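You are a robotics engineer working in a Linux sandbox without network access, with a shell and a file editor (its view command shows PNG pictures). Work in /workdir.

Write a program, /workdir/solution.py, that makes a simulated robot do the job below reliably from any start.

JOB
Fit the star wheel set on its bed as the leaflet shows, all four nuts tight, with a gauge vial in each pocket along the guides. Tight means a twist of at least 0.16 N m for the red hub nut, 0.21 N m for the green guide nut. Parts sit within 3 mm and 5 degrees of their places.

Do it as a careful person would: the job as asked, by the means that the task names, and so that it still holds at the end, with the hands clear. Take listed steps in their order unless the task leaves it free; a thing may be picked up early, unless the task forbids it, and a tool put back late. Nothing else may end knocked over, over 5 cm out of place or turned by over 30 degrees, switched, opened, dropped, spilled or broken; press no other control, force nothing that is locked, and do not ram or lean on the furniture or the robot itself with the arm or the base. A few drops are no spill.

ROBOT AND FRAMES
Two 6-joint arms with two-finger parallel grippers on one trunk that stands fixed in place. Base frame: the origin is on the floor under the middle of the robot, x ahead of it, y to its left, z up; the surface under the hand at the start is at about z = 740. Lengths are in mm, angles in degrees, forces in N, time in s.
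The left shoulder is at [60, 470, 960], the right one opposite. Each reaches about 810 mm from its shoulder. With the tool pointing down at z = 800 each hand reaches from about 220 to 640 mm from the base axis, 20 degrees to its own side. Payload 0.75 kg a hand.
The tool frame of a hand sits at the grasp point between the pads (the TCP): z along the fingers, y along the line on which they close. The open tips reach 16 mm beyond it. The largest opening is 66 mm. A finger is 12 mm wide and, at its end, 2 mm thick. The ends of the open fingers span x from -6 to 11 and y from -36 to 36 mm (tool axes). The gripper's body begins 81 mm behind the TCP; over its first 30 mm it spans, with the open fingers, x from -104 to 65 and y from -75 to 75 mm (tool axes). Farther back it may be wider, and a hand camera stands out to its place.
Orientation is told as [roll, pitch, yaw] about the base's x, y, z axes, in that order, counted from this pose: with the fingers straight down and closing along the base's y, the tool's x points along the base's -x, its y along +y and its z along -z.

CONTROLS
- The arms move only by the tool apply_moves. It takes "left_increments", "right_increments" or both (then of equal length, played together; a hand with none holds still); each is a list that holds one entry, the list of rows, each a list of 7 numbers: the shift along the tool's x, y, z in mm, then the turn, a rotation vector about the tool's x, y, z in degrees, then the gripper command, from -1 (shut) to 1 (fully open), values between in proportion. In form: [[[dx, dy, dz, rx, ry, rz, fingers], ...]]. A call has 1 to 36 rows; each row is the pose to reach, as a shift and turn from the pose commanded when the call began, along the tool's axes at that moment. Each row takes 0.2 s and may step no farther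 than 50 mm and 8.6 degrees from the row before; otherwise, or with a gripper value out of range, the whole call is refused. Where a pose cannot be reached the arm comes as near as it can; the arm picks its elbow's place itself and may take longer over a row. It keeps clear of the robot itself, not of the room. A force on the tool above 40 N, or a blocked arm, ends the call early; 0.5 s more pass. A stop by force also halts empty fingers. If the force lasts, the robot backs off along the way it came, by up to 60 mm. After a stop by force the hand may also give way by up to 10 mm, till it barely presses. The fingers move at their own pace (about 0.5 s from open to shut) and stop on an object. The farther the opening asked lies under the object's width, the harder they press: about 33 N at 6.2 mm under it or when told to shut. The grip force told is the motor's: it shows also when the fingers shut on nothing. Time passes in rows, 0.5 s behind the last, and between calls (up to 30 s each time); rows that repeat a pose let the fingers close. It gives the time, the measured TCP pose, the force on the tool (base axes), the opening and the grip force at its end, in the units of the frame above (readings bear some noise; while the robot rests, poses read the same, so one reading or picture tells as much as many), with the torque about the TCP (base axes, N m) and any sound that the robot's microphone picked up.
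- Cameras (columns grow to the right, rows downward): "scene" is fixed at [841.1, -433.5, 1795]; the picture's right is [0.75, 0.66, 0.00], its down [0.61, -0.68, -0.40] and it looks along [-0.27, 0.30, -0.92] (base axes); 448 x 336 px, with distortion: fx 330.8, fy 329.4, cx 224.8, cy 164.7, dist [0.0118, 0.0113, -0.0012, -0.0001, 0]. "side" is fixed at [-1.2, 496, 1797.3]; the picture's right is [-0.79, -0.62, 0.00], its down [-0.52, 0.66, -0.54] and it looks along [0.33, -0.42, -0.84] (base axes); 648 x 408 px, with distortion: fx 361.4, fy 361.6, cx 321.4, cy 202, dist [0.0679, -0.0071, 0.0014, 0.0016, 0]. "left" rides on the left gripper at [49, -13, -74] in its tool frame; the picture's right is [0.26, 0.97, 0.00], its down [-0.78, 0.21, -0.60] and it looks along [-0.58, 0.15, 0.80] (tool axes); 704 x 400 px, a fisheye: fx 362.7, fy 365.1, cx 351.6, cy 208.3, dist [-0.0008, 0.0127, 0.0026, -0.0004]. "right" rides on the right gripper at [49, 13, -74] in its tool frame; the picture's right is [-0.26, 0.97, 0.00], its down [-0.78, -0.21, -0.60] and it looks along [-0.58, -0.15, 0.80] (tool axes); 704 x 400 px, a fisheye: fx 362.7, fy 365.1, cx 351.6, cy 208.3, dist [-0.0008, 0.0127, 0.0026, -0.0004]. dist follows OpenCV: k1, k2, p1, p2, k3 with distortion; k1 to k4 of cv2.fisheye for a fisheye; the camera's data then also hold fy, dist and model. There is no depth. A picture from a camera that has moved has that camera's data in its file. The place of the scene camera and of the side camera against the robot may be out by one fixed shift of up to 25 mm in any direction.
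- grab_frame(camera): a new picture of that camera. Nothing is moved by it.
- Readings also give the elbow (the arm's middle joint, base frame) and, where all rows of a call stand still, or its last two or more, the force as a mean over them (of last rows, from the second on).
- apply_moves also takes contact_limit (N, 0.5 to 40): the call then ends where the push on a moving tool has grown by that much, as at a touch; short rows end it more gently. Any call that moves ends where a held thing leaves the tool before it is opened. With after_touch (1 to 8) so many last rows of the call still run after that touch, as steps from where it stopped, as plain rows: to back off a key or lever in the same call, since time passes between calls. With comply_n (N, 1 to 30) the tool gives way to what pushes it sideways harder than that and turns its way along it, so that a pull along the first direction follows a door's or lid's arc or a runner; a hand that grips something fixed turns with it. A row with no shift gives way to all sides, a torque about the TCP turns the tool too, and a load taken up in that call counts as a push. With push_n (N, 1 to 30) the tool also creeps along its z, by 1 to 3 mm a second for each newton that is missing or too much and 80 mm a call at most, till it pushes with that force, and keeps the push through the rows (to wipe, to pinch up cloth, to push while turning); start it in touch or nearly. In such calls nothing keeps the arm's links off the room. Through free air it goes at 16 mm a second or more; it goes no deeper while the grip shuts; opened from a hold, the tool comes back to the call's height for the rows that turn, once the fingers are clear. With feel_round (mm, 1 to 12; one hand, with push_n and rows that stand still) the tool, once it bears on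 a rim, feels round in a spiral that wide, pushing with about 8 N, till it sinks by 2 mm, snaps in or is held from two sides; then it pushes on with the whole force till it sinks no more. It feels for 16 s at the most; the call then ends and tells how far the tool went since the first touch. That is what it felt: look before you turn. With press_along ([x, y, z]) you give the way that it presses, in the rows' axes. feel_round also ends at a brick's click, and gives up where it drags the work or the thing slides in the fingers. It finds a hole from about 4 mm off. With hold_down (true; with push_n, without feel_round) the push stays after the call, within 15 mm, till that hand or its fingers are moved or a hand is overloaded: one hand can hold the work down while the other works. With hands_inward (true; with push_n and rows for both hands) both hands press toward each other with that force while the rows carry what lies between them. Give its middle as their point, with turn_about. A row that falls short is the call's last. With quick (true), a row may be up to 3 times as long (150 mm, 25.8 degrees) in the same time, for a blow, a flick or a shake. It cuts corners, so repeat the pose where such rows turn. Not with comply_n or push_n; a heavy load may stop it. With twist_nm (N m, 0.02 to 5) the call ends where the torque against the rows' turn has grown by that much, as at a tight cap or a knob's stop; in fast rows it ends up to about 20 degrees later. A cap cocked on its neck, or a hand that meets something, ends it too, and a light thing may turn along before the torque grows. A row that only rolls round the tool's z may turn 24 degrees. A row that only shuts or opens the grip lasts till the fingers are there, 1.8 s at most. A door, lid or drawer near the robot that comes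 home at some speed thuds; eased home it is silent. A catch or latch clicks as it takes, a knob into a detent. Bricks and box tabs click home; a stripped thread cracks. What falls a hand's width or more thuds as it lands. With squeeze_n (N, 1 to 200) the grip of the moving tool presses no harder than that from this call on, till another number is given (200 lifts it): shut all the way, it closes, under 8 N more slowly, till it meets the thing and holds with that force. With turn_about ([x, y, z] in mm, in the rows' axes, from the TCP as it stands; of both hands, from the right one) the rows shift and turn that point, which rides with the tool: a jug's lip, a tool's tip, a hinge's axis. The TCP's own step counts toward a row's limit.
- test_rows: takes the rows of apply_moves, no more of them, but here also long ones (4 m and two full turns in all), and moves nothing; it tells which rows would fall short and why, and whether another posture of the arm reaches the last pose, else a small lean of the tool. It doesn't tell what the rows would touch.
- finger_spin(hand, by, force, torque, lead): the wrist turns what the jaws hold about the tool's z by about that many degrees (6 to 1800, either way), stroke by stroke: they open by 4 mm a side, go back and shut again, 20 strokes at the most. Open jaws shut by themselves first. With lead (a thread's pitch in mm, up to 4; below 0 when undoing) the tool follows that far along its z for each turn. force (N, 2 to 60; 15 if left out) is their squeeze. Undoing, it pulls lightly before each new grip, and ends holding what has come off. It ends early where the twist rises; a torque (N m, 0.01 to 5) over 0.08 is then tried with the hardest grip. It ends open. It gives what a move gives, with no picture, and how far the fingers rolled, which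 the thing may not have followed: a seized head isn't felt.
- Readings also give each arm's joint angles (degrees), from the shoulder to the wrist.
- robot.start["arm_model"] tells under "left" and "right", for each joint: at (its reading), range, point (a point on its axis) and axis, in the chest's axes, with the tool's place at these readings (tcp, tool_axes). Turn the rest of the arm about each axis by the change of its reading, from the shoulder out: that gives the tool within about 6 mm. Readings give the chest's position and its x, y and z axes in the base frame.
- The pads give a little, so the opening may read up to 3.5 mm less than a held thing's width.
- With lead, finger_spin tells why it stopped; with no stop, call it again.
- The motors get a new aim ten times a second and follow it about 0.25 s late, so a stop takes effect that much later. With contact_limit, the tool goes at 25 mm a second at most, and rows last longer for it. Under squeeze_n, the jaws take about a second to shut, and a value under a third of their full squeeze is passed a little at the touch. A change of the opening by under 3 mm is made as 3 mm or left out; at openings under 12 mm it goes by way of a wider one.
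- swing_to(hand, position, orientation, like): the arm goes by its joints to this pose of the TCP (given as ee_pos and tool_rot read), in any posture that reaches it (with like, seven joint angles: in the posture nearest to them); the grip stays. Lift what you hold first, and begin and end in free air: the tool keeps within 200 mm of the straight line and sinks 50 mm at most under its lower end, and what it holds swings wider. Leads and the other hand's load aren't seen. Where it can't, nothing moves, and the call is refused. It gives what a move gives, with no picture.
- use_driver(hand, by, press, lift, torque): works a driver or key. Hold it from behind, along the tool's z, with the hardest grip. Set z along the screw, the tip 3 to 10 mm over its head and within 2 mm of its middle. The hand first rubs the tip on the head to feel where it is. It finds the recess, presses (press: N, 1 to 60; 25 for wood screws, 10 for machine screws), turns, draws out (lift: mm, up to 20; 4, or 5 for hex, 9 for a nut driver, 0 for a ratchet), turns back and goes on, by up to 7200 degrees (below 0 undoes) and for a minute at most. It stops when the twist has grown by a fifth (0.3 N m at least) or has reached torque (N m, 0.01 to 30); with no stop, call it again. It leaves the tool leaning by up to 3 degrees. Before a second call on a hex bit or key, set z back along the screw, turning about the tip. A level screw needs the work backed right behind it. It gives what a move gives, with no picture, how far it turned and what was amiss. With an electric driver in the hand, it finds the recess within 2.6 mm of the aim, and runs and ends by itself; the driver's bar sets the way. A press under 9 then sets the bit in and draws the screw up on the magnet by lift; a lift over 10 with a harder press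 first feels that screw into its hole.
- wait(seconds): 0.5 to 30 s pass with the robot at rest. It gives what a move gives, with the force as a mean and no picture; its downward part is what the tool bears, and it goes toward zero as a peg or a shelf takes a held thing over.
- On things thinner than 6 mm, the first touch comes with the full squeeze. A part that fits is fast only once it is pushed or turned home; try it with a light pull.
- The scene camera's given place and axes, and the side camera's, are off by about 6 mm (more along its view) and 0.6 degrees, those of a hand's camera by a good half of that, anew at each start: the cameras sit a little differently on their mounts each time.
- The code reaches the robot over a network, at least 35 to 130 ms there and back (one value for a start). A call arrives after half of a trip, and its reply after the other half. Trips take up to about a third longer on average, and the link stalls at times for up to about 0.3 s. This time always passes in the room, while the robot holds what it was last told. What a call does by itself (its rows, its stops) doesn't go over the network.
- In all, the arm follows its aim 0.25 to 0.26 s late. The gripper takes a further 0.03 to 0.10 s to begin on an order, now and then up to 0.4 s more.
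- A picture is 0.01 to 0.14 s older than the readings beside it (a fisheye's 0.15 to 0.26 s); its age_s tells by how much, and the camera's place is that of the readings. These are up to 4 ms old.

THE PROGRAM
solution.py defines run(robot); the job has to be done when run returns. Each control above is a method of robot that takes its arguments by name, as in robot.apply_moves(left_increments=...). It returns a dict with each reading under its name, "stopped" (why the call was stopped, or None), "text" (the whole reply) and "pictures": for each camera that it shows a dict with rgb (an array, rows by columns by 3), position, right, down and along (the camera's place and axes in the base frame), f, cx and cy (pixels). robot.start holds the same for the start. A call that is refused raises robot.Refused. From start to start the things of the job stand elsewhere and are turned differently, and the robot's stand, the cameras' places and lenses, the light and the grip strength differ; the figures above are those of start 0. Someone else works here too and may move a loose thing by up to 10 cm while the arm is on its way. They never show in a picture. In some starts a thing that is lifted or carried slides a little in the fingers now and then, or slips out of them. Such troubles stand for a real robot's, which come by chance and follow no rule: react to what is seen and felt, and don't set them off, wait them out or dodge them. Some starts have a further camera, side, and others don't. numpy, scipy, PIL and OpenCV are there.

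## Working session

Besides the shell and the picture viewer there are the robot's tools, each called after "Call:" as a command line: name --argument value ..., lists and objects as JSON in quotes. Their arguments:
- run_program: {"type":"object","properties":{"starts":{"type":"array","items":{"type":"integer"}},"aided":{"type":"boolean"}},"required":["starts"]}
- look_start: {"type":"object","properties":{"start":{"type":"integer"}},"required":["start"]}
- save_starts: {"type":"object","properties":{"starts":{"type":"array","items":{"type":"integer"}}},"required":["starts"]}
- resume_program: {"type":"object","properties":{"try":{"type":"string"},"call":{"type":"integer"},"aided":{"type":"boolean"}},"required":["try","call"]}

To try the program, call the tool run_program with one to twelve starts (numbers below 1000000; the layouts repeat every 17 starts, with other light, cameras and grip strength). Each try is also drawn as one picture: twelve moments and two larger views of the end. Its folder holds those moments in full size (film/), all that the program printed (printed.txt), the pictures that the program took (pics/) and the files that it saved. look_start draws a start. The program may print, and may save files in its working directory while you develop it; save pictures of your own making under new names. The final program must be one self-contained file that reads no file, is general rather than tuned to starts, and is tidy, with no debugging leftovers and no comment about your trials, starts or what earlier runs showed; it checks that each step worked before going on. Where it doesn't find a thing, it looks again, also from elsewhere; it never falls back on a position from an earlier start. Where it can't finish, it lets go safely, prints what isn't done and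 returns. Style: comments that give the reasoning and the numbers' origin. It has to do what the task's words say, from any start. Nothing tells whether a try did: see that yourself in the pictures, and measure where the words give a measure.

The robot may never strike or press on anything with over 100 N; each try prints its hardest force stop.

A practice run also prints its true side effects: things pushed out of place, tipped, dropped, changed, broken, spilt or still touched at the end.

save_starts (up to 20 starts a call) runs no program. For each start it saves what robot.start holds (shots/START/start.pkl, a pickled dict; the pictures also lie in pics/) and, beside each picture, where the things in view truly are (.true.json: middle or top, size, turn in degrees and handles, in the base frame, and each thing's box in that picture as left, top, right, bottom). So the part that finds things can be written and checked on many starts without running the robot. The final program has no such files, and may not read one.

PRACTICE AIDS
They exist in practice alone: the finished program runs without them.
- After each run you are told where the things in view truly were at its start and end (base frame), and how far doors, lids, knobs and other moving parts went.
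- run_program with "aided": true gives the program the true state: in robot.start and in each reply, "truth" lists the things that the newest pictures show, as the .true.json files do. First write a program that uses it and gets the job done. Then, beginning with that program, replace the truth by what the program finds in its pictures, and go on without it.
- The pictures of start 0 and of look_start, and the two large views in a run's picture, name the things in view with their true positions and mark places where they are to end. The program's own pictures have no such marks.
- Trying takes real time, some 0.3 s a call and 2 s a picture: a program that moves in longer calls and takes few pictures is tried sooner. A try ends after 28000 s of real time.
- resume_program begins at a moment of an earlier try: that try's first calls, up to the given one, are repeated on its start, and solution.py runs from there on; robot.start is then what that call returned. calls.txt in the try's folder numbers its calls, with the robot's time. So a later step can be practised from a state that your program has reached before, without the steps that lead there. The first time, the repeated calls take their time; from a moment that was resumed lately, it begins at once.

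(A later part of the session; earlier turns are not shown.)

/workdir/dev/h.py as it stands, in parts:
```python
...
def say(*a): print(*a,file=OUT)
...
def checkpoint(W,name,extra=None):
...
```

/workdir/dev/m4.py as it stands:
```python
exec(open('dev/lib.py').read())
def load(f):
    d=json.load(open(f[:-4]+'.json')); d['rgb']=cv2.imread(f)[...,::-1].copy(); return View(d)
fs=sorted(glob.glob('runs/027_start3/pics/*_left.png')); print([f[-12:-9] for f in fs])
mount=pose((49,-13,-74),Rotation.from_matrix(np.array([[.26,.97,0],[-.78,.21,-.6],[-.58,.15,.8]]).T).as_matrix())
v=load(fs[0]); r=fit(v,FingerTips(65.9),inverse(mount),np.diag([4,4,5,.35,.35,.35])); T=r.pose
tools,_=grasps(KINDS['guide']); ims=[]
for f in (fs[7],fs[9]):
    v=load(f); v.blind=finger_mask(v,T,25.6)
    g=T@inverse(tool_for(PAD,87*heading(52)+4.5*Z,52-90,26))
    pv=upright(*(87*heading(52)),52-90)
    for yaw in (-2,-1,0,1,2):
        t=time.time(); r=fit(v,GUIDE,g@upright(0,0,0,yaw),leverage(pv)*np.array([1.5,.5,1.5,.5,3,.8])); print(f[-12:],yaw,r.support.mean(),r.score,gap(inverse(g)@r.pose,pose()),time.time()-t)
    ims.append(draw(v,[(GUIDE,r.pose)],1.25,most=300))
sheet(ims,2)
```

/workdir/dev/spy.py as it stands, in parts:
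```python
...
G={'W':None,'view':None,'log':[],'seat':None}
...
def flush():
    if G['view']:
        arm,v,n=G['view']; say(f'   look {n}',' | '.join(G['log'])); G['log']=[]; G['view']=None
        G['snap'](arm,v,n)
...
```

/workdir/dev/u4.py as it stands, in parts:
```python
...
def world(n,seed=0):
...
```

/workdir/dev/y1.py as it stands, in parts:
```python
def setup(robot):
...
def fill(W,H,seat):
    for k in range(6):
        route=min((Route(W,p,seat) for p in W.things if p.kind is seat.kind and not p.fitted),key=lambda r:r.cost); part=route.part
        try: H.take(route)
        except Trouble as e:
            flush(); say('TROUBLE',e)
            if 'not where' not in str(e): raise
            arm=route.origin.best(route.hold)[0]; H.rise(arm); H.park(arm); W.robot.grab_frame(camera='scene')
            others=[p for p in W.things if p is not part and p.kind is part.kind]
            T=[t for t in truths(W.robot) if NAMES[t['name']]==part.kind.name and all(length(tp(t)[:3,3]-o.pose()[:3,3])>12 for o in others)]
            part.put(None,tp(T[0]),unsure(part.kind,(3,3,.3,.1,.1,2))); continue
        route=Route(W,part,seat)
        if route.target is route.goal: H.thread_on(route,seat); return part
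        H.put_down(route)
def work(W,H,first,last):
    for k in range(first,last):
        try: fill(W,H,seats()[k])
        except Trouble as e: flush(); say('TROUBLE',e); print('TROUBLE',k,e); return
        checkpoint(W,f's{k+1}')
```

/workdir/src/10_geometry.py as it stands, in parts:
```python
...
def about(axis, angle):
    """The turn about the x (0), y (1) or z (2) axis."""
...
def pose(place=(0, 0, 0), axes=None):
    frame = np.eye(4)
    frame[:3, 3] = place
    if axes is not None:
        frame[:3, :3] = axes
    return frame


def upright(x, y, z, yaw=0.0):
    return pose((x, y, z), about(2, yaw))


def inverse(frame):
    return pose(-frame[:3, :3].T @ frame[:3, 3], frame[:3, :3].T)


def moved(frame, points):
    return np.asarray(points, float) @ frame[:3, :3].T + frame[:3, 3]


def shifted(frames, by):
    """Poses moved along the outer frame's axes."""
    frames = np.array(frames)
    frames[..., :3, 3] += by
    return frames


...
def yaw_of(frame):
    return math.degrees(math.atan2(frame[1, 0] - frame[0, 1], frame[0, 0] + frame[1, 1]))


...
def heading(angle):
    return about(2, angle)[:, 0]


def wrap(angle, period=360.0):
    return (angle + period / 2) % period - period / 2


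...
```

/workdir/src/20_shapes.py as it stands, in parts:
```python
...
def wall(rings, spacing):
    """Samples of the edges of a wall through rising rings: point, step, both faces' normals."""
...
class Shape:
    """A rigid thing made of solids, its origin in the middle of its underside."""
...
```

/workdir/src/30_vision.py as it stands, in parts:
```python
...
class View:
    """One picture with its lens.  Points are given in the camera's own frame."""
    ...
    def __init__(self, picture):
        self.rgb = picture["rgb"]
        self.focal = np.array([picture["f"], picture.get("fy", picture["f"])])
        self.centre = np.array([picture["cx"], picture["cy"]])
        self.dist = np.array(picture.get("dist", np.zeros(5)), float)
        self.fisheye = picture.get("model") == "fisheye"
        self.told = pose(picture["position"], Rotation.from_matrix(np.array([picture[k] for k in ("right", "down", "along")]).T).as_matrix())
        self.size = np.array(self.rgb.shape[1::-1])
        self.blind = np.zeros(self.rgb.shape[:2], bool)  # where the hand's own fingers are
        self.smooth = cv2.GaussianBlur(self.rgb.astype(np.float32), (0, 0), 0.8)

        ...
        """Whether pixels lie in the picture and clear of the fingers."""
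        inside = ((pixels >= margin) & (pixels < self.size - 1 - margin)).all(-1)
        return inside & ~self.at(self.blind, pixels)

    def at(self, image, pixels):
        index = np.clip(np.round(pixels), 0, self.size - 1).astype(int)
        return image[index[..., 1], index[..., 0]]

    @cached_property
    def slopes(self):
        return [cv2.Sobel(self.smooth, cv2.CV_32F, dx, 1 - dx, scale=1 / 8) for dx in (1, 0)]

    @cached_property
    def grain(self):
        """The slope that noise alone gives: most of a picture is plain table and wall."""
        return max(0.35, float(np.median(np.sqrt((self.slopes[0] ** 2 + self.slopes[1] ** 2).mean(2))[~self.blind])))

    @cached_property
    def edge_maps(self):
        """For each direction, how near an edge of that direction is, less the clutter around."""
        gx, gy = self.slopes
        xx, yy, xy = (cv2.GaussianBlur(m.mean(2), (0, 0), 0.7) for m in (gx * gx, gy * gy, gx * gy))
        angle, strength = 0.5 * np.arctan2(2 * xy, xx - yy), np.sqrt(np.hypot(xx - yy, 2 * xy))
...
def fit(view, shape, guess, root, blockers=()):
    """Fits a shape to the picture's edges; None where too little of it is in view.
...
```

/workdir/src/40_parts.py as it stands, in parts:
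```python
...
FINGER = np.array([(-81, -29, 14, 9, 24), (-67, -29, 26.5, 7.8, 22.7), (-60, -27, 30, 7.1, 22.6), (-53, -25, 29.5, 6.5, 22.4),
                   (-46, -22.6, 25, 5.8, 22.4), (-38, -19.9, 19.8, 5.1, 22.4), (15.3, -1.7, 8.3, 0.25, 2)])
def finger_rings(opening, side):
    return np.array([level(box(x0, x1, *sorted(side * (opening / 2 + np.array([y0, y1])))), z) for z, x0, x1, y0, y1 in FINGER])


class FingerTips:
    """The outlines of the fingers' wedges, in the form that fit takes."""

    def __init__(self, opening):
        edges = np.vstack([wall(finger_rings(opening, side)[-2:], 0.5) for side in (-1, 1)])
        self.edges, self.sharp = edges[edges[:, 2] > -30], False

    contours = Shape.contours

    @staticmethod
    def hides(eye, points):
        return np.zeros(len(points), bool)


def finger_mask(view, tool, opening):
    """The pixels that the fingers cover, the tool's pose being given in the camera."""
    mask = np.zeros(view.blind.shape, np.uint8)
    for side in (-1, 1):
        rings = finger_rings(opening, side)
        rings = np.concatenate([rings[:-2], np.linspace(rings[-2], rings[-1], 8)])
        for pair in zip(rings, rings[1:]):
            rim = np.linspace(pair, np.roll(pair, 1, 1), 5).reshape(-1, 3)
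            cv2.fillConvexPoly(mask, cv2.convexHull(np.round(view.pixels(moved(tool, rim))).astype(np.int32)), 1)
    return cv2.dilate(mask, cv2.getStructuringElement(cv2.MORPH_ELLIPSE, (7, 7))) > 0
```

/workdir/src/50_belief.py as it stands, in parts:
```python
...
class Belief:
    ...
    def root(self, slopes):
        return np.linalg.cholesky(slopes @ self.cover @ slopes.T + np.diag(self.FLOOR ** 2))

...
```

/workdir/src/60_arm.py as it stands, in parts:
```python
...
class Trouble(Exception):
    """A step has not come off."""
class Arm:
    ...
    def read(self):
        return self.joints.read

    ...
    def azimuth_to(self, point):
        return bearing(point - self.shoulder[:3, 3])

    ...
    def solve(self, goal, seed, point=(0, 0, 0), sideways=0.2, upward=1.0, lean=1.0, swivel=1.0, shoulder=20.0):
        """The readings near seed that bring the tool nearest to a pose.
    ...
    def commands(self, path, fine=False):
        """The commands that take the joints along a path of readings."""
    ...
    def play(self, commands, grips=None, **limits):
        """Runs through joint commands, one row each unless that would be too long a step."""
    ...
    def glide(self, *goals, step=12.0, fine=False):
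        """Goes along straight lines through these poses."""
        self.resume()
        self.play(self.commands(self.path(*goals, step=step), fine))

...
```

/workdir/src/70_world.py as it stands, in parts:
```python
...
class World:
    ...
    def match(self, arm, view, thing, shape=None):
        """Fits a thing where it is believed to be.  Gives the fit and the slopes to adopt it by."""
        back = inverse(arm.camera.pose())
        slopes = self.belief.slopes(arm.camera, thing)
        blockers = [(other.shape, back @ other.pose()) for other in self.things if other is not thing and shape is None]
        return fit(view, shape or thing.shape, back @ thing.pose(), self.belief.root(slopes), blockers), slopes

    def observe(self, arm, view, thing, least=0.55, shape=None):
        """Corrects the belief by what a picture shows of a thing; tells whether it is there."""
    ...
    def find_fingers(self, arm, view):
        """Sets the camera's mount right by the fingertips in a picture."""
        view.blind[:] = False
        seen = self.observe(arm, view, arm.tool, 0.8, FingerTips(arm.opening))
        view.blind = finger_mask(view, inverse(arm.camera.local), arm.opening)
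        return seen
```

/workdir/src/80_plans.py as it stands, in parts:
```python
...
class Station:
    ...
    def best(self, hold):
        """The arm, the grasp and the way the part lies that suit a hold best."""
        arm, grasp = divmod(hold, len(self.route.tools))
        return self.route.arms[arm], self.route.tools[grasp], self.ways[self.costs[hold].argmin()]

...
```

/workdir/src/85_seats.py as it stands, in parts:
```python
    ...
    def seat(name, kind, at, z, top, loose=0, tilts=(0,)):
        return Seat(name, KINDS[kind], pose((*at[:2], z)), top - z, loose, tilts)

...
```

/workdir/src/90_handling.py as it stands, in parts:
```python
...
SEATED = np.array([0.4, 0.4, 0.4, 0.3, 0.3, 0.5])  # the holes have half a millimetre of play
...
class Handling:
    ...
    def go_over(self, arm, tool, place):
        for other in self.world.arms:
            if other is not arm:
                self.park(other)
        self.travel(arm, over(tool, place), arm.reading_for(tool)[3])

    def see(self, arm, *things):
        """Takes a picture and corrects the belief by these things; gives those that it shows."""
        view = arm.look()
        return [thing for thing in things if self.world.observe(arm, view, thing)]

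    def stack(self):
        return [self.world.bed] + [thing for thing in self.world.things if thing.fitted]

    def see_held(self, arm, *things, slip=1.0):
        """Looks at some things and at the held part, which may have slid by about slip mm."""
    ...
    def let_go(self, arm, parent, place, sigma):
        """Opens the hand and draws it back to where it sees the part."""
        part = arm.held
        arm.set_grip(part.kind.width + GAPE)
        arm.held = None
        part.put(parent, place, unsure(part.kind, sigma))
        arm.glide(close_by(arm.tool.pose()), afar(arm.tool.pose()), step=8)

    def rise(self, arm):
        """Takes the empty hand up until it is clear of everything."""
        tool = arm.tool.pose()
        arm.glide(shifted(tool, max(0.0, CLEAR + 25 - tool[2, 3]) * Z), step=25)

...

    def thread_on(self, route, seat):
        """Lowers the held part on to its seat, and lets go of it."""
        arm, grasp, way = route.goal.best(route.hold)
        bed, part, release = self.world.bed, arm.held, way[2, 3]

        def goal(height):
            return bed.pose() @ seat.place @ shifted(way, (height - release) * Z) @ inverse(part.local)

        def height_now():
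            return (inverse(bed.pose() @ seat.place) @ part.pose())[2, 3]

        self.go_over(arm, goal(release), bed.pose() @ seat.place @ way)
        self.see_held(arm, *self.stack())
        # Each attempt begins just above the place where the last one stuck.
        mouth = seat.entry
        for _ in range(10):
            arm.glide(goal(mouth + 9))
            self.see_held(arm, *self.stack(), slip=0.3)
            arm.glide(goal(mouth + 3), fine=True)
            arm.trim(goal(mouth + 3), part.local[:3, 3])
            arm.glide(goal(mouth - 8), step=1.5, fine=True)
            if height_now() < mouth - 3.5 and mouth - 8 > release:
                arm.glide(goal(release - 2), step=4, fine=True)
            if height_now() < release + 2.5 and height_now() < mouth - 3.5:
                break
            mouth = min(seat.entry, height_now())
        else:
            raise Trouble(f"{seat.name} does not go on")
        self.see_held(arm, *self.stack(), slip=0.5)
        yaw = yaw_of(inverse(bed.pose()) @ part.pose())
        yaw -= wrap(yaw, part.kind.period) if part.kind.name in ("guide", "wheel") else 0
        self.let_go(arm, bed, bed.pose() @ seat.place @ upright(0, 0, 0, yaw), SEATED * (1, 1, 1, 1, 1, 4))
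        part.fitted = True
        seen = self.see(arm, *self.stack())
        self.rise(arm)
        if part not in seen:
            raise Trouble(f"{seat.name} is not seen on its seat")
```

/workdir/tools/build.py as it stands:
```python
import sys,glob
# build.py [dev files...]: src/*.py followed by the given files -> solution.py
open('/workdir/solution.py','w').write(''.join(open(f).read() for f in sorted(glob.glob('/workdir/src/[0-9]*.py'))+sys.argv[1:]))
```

View /workdir/view/a.png

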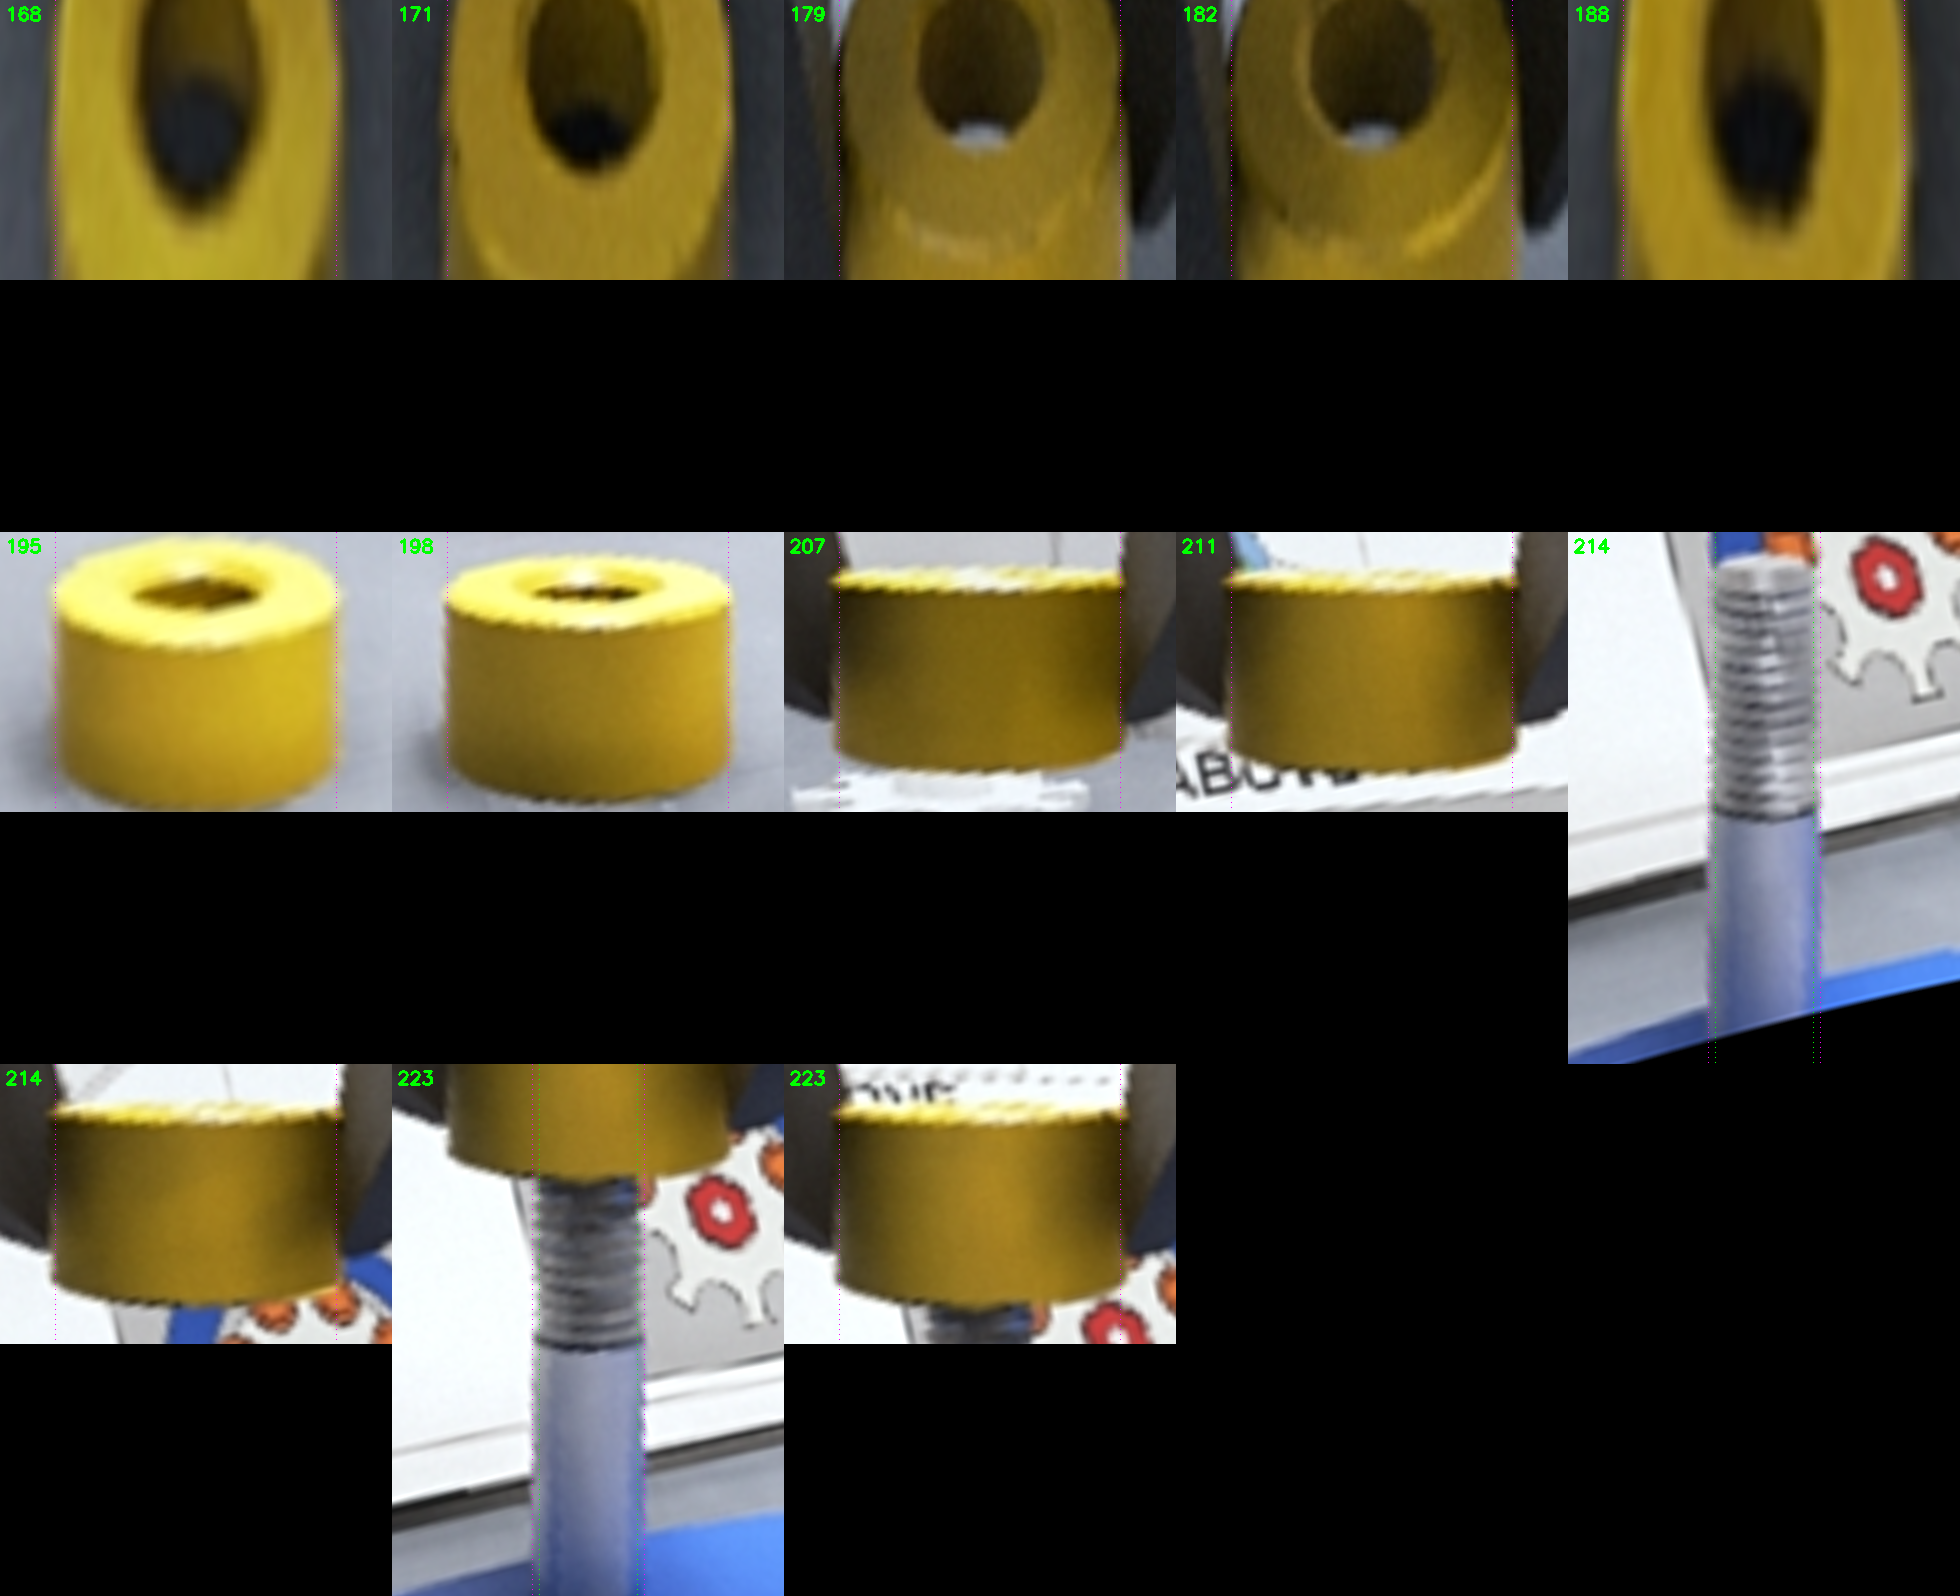

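```bash
cd /workdir; python - <<'E'
p='src/40_parts.py'; s=open(p).read()
a=s.index("class FingerTips:"); b=s.index("def finger_mask")
s=s[:a]+'''class Fingers:
    """The fingers as a shape: the outlines of their wedges, and what they hide."""

    def __init__(self, opening):
        edges = np.vstack([wall(finger_rings(opening, side)[-2:], 0.5) for side in (-1, 1)])
        self.opening, self.edges, self.sharp = opening, edges[edges[:, 2] > -30], False

    contours = Shape.contours

    def hides(self, eye, points):
        x, y, z = np.linspace(points, eye, 80).T
        x0, x1, y0, y1 = (np.interp(z, FINGER[:, 0], column) for column in FINGER.T[1:])
        aside = np.abs(y) - self.opening / 2
        # A held part sinks into the pads by up to a millimetre.
        return ((z < FINGER[-1, 0]) & (x > x0 + 0.3) & (x < x1 - 0.3) & (aside > y0 + 1) & (aside < y1 - 0.3)).any(1)


'''+s[b:]
open(p,'w').write(s)
p='src/70_world.py'; s=open(p).read()
s=s.replace('''        return fit(view, shape or thing.shape, back @ thing.pose(), self.belief.root(slopes), blockers), slopes
''','''        if thing is arm.held or thing is arm.tool:
            # Outlines right beside the fingers are wanted: they tell how deep a part sits in them.
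            view = view.whole
            blockers.append((Fingers(arm.opening), inverse(arm.camera.local)))
        return fit(view, shape or thing.shape, back @ thing.pose(), self.belief.root(slopes), blockers), slopes
''')
s=s.replace('''        view.blind[:] = False
        seen = self.observe(arm, view, arm.tool, 0.8, FingerTips(arm.opening))''','''        seen = self.observe(arm, view, arm.tool, 0.8, Fingers(arm.opening))''')
open(p,'w').write(s)
p='src/30_vision.py'; s=open(p).read()
s=s.replace("        self.rgb = picture[\"rgb\"]\n","        self.picture, self.rgb = picture, picture[\"rgb\"]\n")
s=s.replace('''    @cached_property
    def slopes(self):''','''    @cached_property
    def whole(self):
        """The same picture with nothing left out."""
        return View(self.picture)

    @cached_property
    def slopes(self):''')
open(p,'w').write(s)

p='src/90_handling.py'; s=open(p).read()
a=s.index("    def thread_on(")
s=s[:a]+'''    def thread_on(self, route, seat):
        """Lowers the held part on to its seat, and lets go of it."""
        arm, grasp, way = route.goal.best(route.hold)
        bed, part, release = self.world.bed, arm.held, way[2, 3]
        outward = about(2, arm.azimuth_to(moved(bed.pose(), seat.place[:3, 3])))

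        def goal(height, out=0.0, aside=0.0):
            place = bed.pose() @ seat.place @ shifted(way, (height - release) * Z)
            return shifted(place @ inverse(part.local), outward @ (out, aside, 0))

        def height_now():
            return (inverse(bed.pose() @ seat.place) @ part.pose())[2, 3]

        def weave(height, first, last, width):
            """Rubs the part outward and from side to side, pressed down, until it sinks.

            The wrist gives way outward under the push, and the shoulder moves smoothly only
            while it keeps its direction: so the search runs that way, 0.4 mm to a sweep.
            """
            for out in np.arange(first, last, 0.8):
                if height_now() < height - 3.5:
                    break
                path = [arm.read]
                for k in range(1, 7):
                    path.append(arm.solve(goal(height - 5, out + 0.8 * k / 6, width * heading(60 * k)[1]), path[-1]))
                    path[-1][1] = max(path[-1][1], path[-2][1])
                arm.play(arm.commands(path[1:], fine=True))

        self.go_over(arm, goal(release), bed.pose() @ seat.place @ way)
        self.see_held(arm, *self.stack())
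        for first, last, width in ((-1, 3, 1.8), (-3.5, 4, 2.2), (-5, 5, 3), (-5, 5, 3)):
            arm.glide(goal(seat.entry + 10, first))
            self.see_held(arm, *self.stack(), slip=0.3)
            arm.glide(goal(seat.entry + 2, first), goal(seat.entry - 5, first), step=2, fine=True)
            weave(seat.entry, first, last, width)
            self.see_held(arm, *self.stack(), slip=0.5)
            if height_now() < seat.entry - 2.7:
                break
            arm.glide(shifted(arm.tool.pose(), 10 * Z), step=4)
        else:
            raise Trouble(f"{seat.name} does not go on")
        # From here on the stud guides it.  Friction would wedge it if it bore outward on the stud.
        for _ in range(4):
            if height_now() < release + 2.5:
                break
            start = height_now()
            arm.glide(goal(release - 2, -1), step=4, fine=True) if start > release + 20 and False else arm.glide(goal(max(release - 2, start - 25), -1), step=3, fine=True)
            if height_now() > max(release + 2.5, start - 18):
                weave(height_now(), -3, -0.7, 1.5)
        yaw = yaw_of(inverse(bed.pose()) @ part.pose())
        yaw -= wrap(yaw, part.kind.period) if part.kind.name in ("guide", "wheel") else 0
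        self.let_go(arm, bed, bed.pose() @ seat.place @ upright(0, 0, 0, yaw), SEATED * (1, 1, 1, 1, 1, 4))
        part.fitted = True
        seen = self.see(arm, *self.stack())
        self.rise(arm)
        if part not in seen:
            raise Trouble(f"{seat.name} is not seen on its seat")
'''
s=s.replace("arm.glide(goal(release - 2, -1), step=4, fine=True) if start > release + 20 and False else ","")
open(p,'w').write(s)
E
cat >> dev/spy.py <<'E'
_note0=Arm._note
def _note(s,reply):
    before=s.read.copy()
    try: _note0(s,reply)
    finally:
        if G.get('moves') is not None: pickle.dump((s.robot.n,s.side,before,s.read,s.command,s.held and s.held.kind.name,s.force,s.torque,s.opening,G['seat'] is not None),G['moves']); G['moves'].flush()
Arm._note=_note
G['moves']=open('moves.pkl','wb'); G['fits']=open('fits.pkl','wb')
E
sed -i 's/FingerTips/Fingers/' dev/m4.py
cat > dev/y2.py <<'E'
@guarded
def run(robot):
    W,H=setup(robot); checkpoint(W,'s0'); work(W,H,0,16)
E
python - <<'E'
p='/workdir/dev/y1.py'; s=open(p).read()
s=s.replace("        except Trouble as e: flush(); say('TROUBLE',e); print('TROUBLE',k,e); return\n","""        except Trouble as e:
            flush(); say('TROUBLE',e); print('TROUBLE',k,e)
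            if 'not seen' not in str(e): return
""")
open(p,'w').write(s)
E
grep -n "stopped" src/60_arm.py; python dev/m4.py | tail -3
```

```text
117:        self.in_step = not reply["stopped"] and "out of reach" not in reply["text"]
118:        if reply["stopped"]:
119:            raise Trouble(f"the {self.side} arm was stopped: {reply['stopped']}")
108_left.png 0 0.8214789668766262 59.079625977838106 [-0.66  0.27 -2.8  -0.    0.6  -0.09] 0.15392613410949707
108_left.png 1 0.8271182604279343 58.88739011018894 [-0.69  0.29 -2.77  0.01  0.62 -0.06] 0.1464555263519287
108_left.png 2 0.8274906337329876 56.74689389980538 [-0.79  0.31 -2.74  0.02  0.61  0.06] 0.1341242790222168
```

```bash
cd /workdir; python tools/build.py dev/h.py dev/x0.py dev/spy.py dev/y1.py dev/y2.py
```

```text
(no output)
```

Call:
run_program --starts '[0,1,2,3,4,7]' --aided true

```text
start 0: the program ran to its end; ended at 1133 s after 839 calls; force stops 0; side effects: none; picture: runs/029_start0/film.png
truly, at the start (base frame, mm): shaft collar middle [287.0, -154.0, 746.0], turned 94.0 degrees; star wheel middle [683.0, -195.0, 751.0], turned -70.0 degrees; curved guide middle [414.0, 450.0, 745.0], turned -73.0 degrees; star wheel middle [649.0, -406.0, 751.0], turned 135.0 degrees; curved guide middle [684.0, 322.0, 745.0], turned -122.0 degrees; post spacer middle [333.0, -308.0, 746.0], turned -112.0 degrees; post spacer middle [429.0, -203.0, 746.0], turned -170.0 degrees; post spacer middle [556.0, -228.0, 746.0], turned -33.0 degrees; gauge vial middle [427.0, 144.0, 771.0], turned 156.0 degrees; gauge vial middle [460.0, 27.0, 771.0], turned 142.0 degrees; gauge vial middle [404.0, -92.0, 771.0], turned -32.0 degrees; gauge vial middle [460.0, -133.0, 771.0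], turned 108.0 degrees; red hub nut middle [516.0, -287.0, 753.0], turned -178.0 degrees; green guide nut middle [465.0, 196.0, 753.0], turned -85.0 degrees; green guide nut middle [503.0, 301.0, 753.0], turned 154.0 degrees; green guide nut middle [407.0, 260.0, 753.0], turned 110.0 degrees
truly, at the end (base frame, mm): shaft collar middle [613.0, 30.0, 758.0], turned 126.0 degrees; star wheel middle [614.0, 30.0, 775.0], turned -90.0 degrees; curved guide middle [656.0, 29.0, 788.0], turned -90.0 degrees; star wheel middle [614.0, 30.0, 797.0], turned 180.0 degrees; curved guide middle [656.0, 30.0, 769.0], turned -90.0 degrees; post spacer middle [614.0, -58.0, 780.0], turned -6.0 degrees; post spacer middle [614.0, 117.0, 780.0], turned -121.0 degrees; gauge vial middle [637.0, -23.0, 783.0], turned 145.0 degrees; gauge vial middle [637.0, 83.0, 783.0], turned 144.0 degrees; gauge vial middle [667.0, 7.0, 783.0], turned -36.0 degrees; gauge vial middle [375.0, -181.0, 771.0], turned 104.0 degrees; red hub nut middle [614.0, 30.0, 829.0], turned -141.0 degrees; green guide nut middle [614.0, 117.0, 816.0], turned -93.0 degrees; green guide nut middle [702.0, 30.0, 816.0], turned 143.0 degrees; green guide nut middle [614.0, -58.0, 816.0], turned 146.0 degrees; star wheel leaflet middle [901.0, 21.0, 873.0], turned -90.0 degrees
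TROUBLE 1 the lower guide is not seen on its seat
TROUBLE 3 the middle spacer is not seen on its seat
TROUBLE 6 the upper guide is not seen on its seat

start 1: the program ran to its end; ended at 561 s after 429 calls; force stops 0; side effects: sw nut1 is still touched; picture: runs/029_start1/film.png
truly, at the start (base frame, mm): shaft collar middle [330.0, -290.0, 746.0], turned 137.0 degrees; star wheel middle [684.0, -182.0, 751.0], turned -77.0 degrees; curved guide middle [564.0, 340.0, 745.0], turned -103.0 degrees; star wheel middle [659.0, -345.0, 751.0], turned 87.0 degrees; curved guide middle [720.0, 317.0, 745.0], turned -89.0 degrees; post spacer middle [465.0, -166.0, 746.0], turned -22.0 degrees; post spacer middle [396.0, -176.0, 746.0], turned -40.0 degrees; post spacer middle [531.0, -227.0, 746.0], turned -9.0 degrees; gauge vial middle [443.0, 139.0, 771.0], turned -119.0 degrees; gauge vial middle [528.0, -161.0, 771.0], turned -26.0 degrees; gauge vial middle [459.0, -94.0, 771.0], turned 80.0 degrees; gauge vial middle [404.0, -380.0, 771.0], turned -99.0 degrees; red hub nut middle [466.0, 20.0, 753.0], turned 56.0 degrees; green guide nut middle [325.0, 211.0, 753.0], turned -92.0 degrees; green guide nut middle [356.0, -52.0, 753.0], turned -117.0 degrees; green guide nut middle [372.0, 361.0, 753.0], turned 166.0 degrees
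truly, at the end (base frame, mm): shaft collar middle [613.0, 30.0, 758.0], turned -175.0 degrees; star wheel middle [614.0, 30.0, 775.0], turned -90.0 degrees; curved guide middle [656.0, 30.0, 791.0], turned -90.0 degrees; star wheel middle [614.0, 30.0, 797.0], turned -180.0 degrees; curved guide middle [656.0, 29.0, 769.0], turned -90.0 degrees; post spacer middle [614.0, 117.0, 780.0], turned 37.0 degrees; post spacer middle [701.0, 30.0, 780.0], turned -39.0 degrees; post spacer middle [614.0, -58.0, 780.0], turned -16.0 degrees; gauge vial middle [443.0, 139.0, 771.0], turned -119.0 degrees; gauge vial middle [528.0, -161.0, 771.0], turned -26.0 degrees; gauge vial middle [459.0, -94.0, 771.0], turned 80.0 degrees; gauge vial middle [404.0, -380.0, 771.0], turned -99.0 degrees; red hub nut middle [466.0, 20.0, 753.0], turned 56.0 degrees; green guide nut middle [325.0, 211.0, 753.0], turned -92.0 degrees; green guide nut middle [331.0, 9.0, 864.0], turned -121.0 degrees; green guide nut middle [372.0, 361.0, 753.0], turned 166.0 degrees
TROUBLE 3 the middle spacer is not seen on its seat
TROUBLE 8 the green nut does not lie in the fingers as it should

start 2: the program ran to its end; ended at 506 s after 378 calls; force stops 1, the hardest at 56 N; side effects: none; picture: runs/029_start2/film.png
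truly, at the start (base frame, mm): shaft collar middle [372.0, -394.0, 746.0], turned 147.0 degrees; star wheel middle [702.0, -208.0, 751.0], turned -75.0 degrees; curved guide middle [572.0, 274.0, 745.0], turned -92.0 degrees; star wheel middle [672.0, -354.0, 751.0], turned -141.0 degrees; curved guide middle [725.0, 305.0, 745.0], turned -89.0 degrees; post spacer middle [560.0, -148.0, 746.0], turned -178.0 degrees; post spacer middle [474.0, -159.0, 746.0], turned 88.0 degrees; post spacer middle [514.0, -270.0, 746.0], turned 13.0 degrees; gauge vial middle [520.0, -207.0, 771.0], turned -124.0 degrees; gauge vial middle [353.0, 273.0, 771.0], turned 54.0 degrees; gauge vial middle [387.0, -216.0, 771.0], turned -93.0 degrees; gauge vial middle [516.0, -435.0, 771.0], turned 109.0 degrees; red hub nut middle [382.0, 88.0, 753.0], turned -94.0 degrees; green guide nut middle [405.0, 445.0, 753.0], turned -54.0 degrees; green guide nut middle [468.0, 64.0, 753.0], turned -7.0 degrees; green guide nut middle [349.0, 193.0, 753.0], turned -72.0 degrees
truly, at the end (base frame, mm): shaft collar middle [613.0, 30.0, 758.0], turned 123.0 degrees; star wheel middle [614.0, 30.0, 797.0], turned -90.0 degrees; curved guide middle [656.0, 30.0, 791.0], turned -90.0 degrees; star wheel middle [614.0, 30.0, 775.0], turned 180.0 degrees; curved guide middle [656.0, 30.0, 769.0], turned -90.0 degrees; post spacer middle [614.0, 118.0, 780.0], turned -137.0 degrees; post spacer middle [701.0, 30.0, 780.0], turned 98.0 degrees; post spacer middle [614.0, -58.0, 780.0], turned 83.0 degrees; gauge vial middle [520.0, -207.0, 771.0], turned -124.0 degrees; gauge vial middle [353.0, 273.0, 771.0], turned 54.0 degrees; gauge vial middle [387.0, -216.0, 771.0], turned -93.0 degrees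; gauge vial middle [516.0, -435.0, 771.0], turned 109.0 degrees; red hub nut middle [382.0, 88.0, 753.0], turned -94.0 degrees; green guide nut middle [405.0, 445.0, 753.0], turned -54.0 degrees; green guide nut middle [701.0, 30.0, 816.0], turned 33.0 degrees; green guide nut middle [349.0, 193.0, 753.0], turned -72.0 degrees
TROUBLE 8 the left arm was stopped: stopped in row 3 (left hand): the force on the tool passed its limit at 56 N (the readings are from after the stop); the commanded pose is now the measured one

start 3: the program ran to its end; ended at 242 s after 191 calls; force stops 0; side effects: sw spacer1 is still touched; picture: runs/029_start3/film.png
truly, at the start (base frame, mm): shaft collar middle [350.0, -188.0, 746.0], turned -24.0 degrees; star wheel middle [615.0, -187.0, 751.0], turned -76.0 degrees; curved guide middle [490.0, 297.0, 745.0], turned -86.0 degrees; star wheel middle [674.0, -350.0, 751.0], turned 1.0 degrees; curved guide middle [667.0, 314.0, 745.0], turned -92.0 degrees; post spacer middle [292.0, -312.0, 746.0], turned -12.0 degrees; post spacer middle [429.0, -412.0, 746.0], turned -59.0 degrees; post spacer middle [322.0, -269.0, 746.0], turned 36.0 degrees; gauge vial middle [365.0, 157.0, 771.0], turned 9.0 degrees; gauge vial middle [410.0, 104.0, 771.0], turned 149.0 degrees; gauge vial middle [394.0, -10.0, 771.0], turned -22.0 degrees; gauge vial middle [445.0, -95.0, 771.0], turned -76.0 degrees; red hub nut middle [389.0, -110.0, 753.0], turned 179.0 degrees; green guide nut middle [349.0, 236.0, 753.0], turned -129.0 degrees; green guide nut middle [302.0, 83.0, 753.0], turned -86.0 degrees; green guide nut middle [411.0, 448.0, 753.0], turned -67.0 degrees
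truly, at the end (base frame, mm): shaft collar middle [563.0, 30.0, 758.0], turned -6.0 degrees; star wheel middle [564.0, 30.0, 775.0], turned -93.0 degrees; curved guide middle [490.0, 297.0, 745.0], turned -86.0 degrees; star wheel middle [674.0, -350.0, 751.0], turned 1.0 degrees; curved guide middle [607.0, 30.0, 769.0], turned -90.0 degrees; post spacer middle [292.0, -312.0, 746.0], turned -12.0 degrees; post spacer middle [485.0, -91.0, 910.0], turned -6.0 degrees; post spacer middle [322.0, -269.0, 746.0], turned 36.0 degrees; gauge vial middle [365.0, 157.0, 771.0], turned 9.0 degrees; gauge vial middle [410.0, 104.0, 771.0], turned 149.0 degrees; gauge vial middle [394.0, -10.0, 771.0], turned -22.0 degrees; gauge vial middle [445.0, -95.0, 771.0], turned -76.0 degrees; red hub nut middle [389.0, -110.0, 753.0], turned 179.0 degrees; green guide nut middle [349.0, 236.0, 753.0], turned -129.0 degrees; green guide nut middle [302.0, 83.0, 753.0], turned -86.0 degrees; green guide nut middle [411.0, 448.0, 753.0], turned -67.0 degrees
TROUBLE 3 the left arm has taken another posture

start 4: the program ran to its end; ended at 194 s after 143 calls; force stops 0; side effects: sw spacer0 is still touched; picture: runs/029_start4/film.png
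truly, at the start (base frame, mm): shaft collar middle [458.0, 223.0, 746.0], turned 94.0 degrees; star wheel middle [701.0, -238.0, 751.0], turned -97.0 degrees; curved guide middle [519.0, 360.0, 745.0], turned -9.0 degrees; star wheel middle [584.0, -287.0, 751.0], turned -133.0 degrees; curved guide middle [713.0, 311.0, 745.0], turned -93.0 degrees; post spacer middle [447.0, -41.0, 746.0], turned 74.0 degrees; post spacer middle [392.0, -329.0, 746.0], turned 3.0 degrees; post spacer middle [455.0, -324.0, 746.0], turned 127.0 degrees; gauge vial middle [611.0, 198.0, 771.0], turned 125.0 degrees; gauge vial middle [392.0, -190.0, 771.0], turned -29.0 degrees; gauge vial middle [506.0, -145.0, 771.0], turned -77.0 degrees; gauge vial middle [478.0, -90.0, 771.0], turned 117.0 degrees; red hub nut middle [358.0, 28.0, 753.0], turned -173.0 degrees; green guide nut middle [542.0, 227.0, 753.0], turned 21.0 degrees; green guide nut middle [334.0, 94.0, 753.0], turned 26.0 degrees; green guide nut middle [333.0, 293.0, 753.0], turned -80.0 degrees
truly, at the end (base frame, mm): shaft collar middle [614.0, 29.0, 758.0], turned -171.0 degrees; star wheel middle [701.0, -238.0, 751.0], turned -97.0 degrees; curved guide middle [519.0, 360.0, 745.0], turned -9.0 degrees; star wheel middle [614.0, 30.0, 775.0], turned -89.0 degrees; curved guide middle [657.0, 30.0, 769.0], turned -90.0 degrees; post spacer middle [448.0, -40.0, 852.0], turned 75.0 degrees; post spacer middle [392.0, -329.0, 746.0], turned 3.0 degrees; post spacer middle [455.0, -324.0, 746.0], turned 127.0 degrees; gauge vial middle [611.0, 198.0, 771.0], turned 125.0 degrees; gauge vial middle [392.0, -190.0, 771.0], turned -29.0 degrees; gauge vial middle [506.0, -145.0, 771.0], turned -77.0 degrees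; gauge vial middle [478.0, -90.0, 771.0], turned 117.0 degrees; red hub nut middle [358.0, 28.0, 753.0], turned -173.0 degrees; green guide nut middle [542.0, 227.0, 753.0], turned 21.0 degrees; green guide nut middle [334.0, 94.0, 753.0], turned 26.0 degrees; green guide nut middle [333.0, 293.0, 753.0], turned -80.0 degrees
own',lambda s,route:say(f'PUT n{s.world.robot.n} t{s.world.robot.t:.0f}',desc(route.target,route.hold)))
                                                                                                  ~~~~^^^^^^^^^^^^^^^^^^^^^^^^^
  File "solution.py", line 1493, in desc
    arm,g,way=st.best(hold); T=st.place@way@g
              ^^^^^^^
AttributeError: 'NoneType' object has no attribute 'best'

start 7: the program ran to its end; ended at 184 s after 149 calls; force stops 0; side effects: sw spacer2 is still touched; picture: runs/029_start7/film.png
truly, at the start (base frame, mm): shaft collar middle [338.0, 1.0, 746.0], turned 160.0 degrees; star wheel middle [715.0, -194.0, 751.0], turned -81.0 degrees; curved guide middle [526.0, 341.0, 745.0], turned 99.0 degrees; star wheel middle [649.0, -383.0, 751.0], turned -4.0 degrees; curved guide middle [723.0, 291.0, 745.0], turned -97.0 degrees; post spacer middle [498.0, -422.0, 746.0], turned 154.0 degrees; post spacer middle [615.0, -116.0, 746.0], turned 81.0 degrees; post spacer middle [478.0, -348.0, 746.0], turned 173.0 degrees; gauge vial middle [451.0, 43.0, 771.0], turned 79.0 degrees; gauge vial middle [426.0, -14.0, 771.0], turned 176.0 degrees; gauge vial middle [457.0, 119.0, 771.0], turned -49.0 degrees; gauge vial middle [553.0, -265.0, 771.0], turned -168.0 degrees; red hub nut middle [521.0, -172.0, 753.0], turned -59.0 degrees; green guide nut middle [382.0, 103.0, 753.0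], turned 92.0 degrees; green guide nut middle [291.0, 157.0, 753.0], turned 118.0 degrees; green guide nut middle [392.0, 247.0, 753.0], turned 95.0 degrees
truly, at the end (base frame, mm): shaft collar middle [613.0, 31.0, 758.0], turned 100.0 degrees; star wheel middle [715.0, -194.0, 751.0], turned -81.0 degrees; curved guide middle [526.0, 341.0, 745.0], turned 99.0 degrees; star wheel middle [614.0, 30.0, 775.0], turned 90.0 degrees; curved guide middle [656.0, 30.0, 769.0], turned -90.0 degrees; post spacer middle [498.0, -422.0, 746.0], turned 154.0 degrees; post spacer middle [615.0, -116.0, 746.0], turned 81.0 degrees; post spacer middle [479.0, -347.0, 856.0], turned 172.0 degrees; gauge vial middle [451.0, 43.0, 771.0], turned 79.0 degrees; gauge vial middle [426.0, -14.0, 771.0], turned 176.0 degrees; gauge vial middle [457.0, 119.0, 771.0], turned -49.0 degrees; gauge vial middle [553.0, -265.0, 771.0], turned -168.0 degrees; red hub nut middle [521.0, -172.0, 753.0], turned -59.0 degrees; green guide nut middle [382.0, 103.0, 753.0], turned 92.0 degrees; green guide nut middle [291.0, 157.0, 753.0], turned 118.0 degrees; green guide nut middle [392.0, 247.0, 753.0], turned 95.0 degrees
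own',lambda s,route:say(f'PUT n{s.world.robot.n} t{s.world.robot.t:.0f}',desc(route.target,route.hold)))
                                                                                                  ~~~~^^^^^^^^^^^^^^^^^^^^^^^^^
  File "solution.py", line 1493, in desc
    arm,g,way=st.best(hold); T=st.place@way@g
              ^^^^^^^
AttributeError: 'NoneType' object has no attribute 'best'
```

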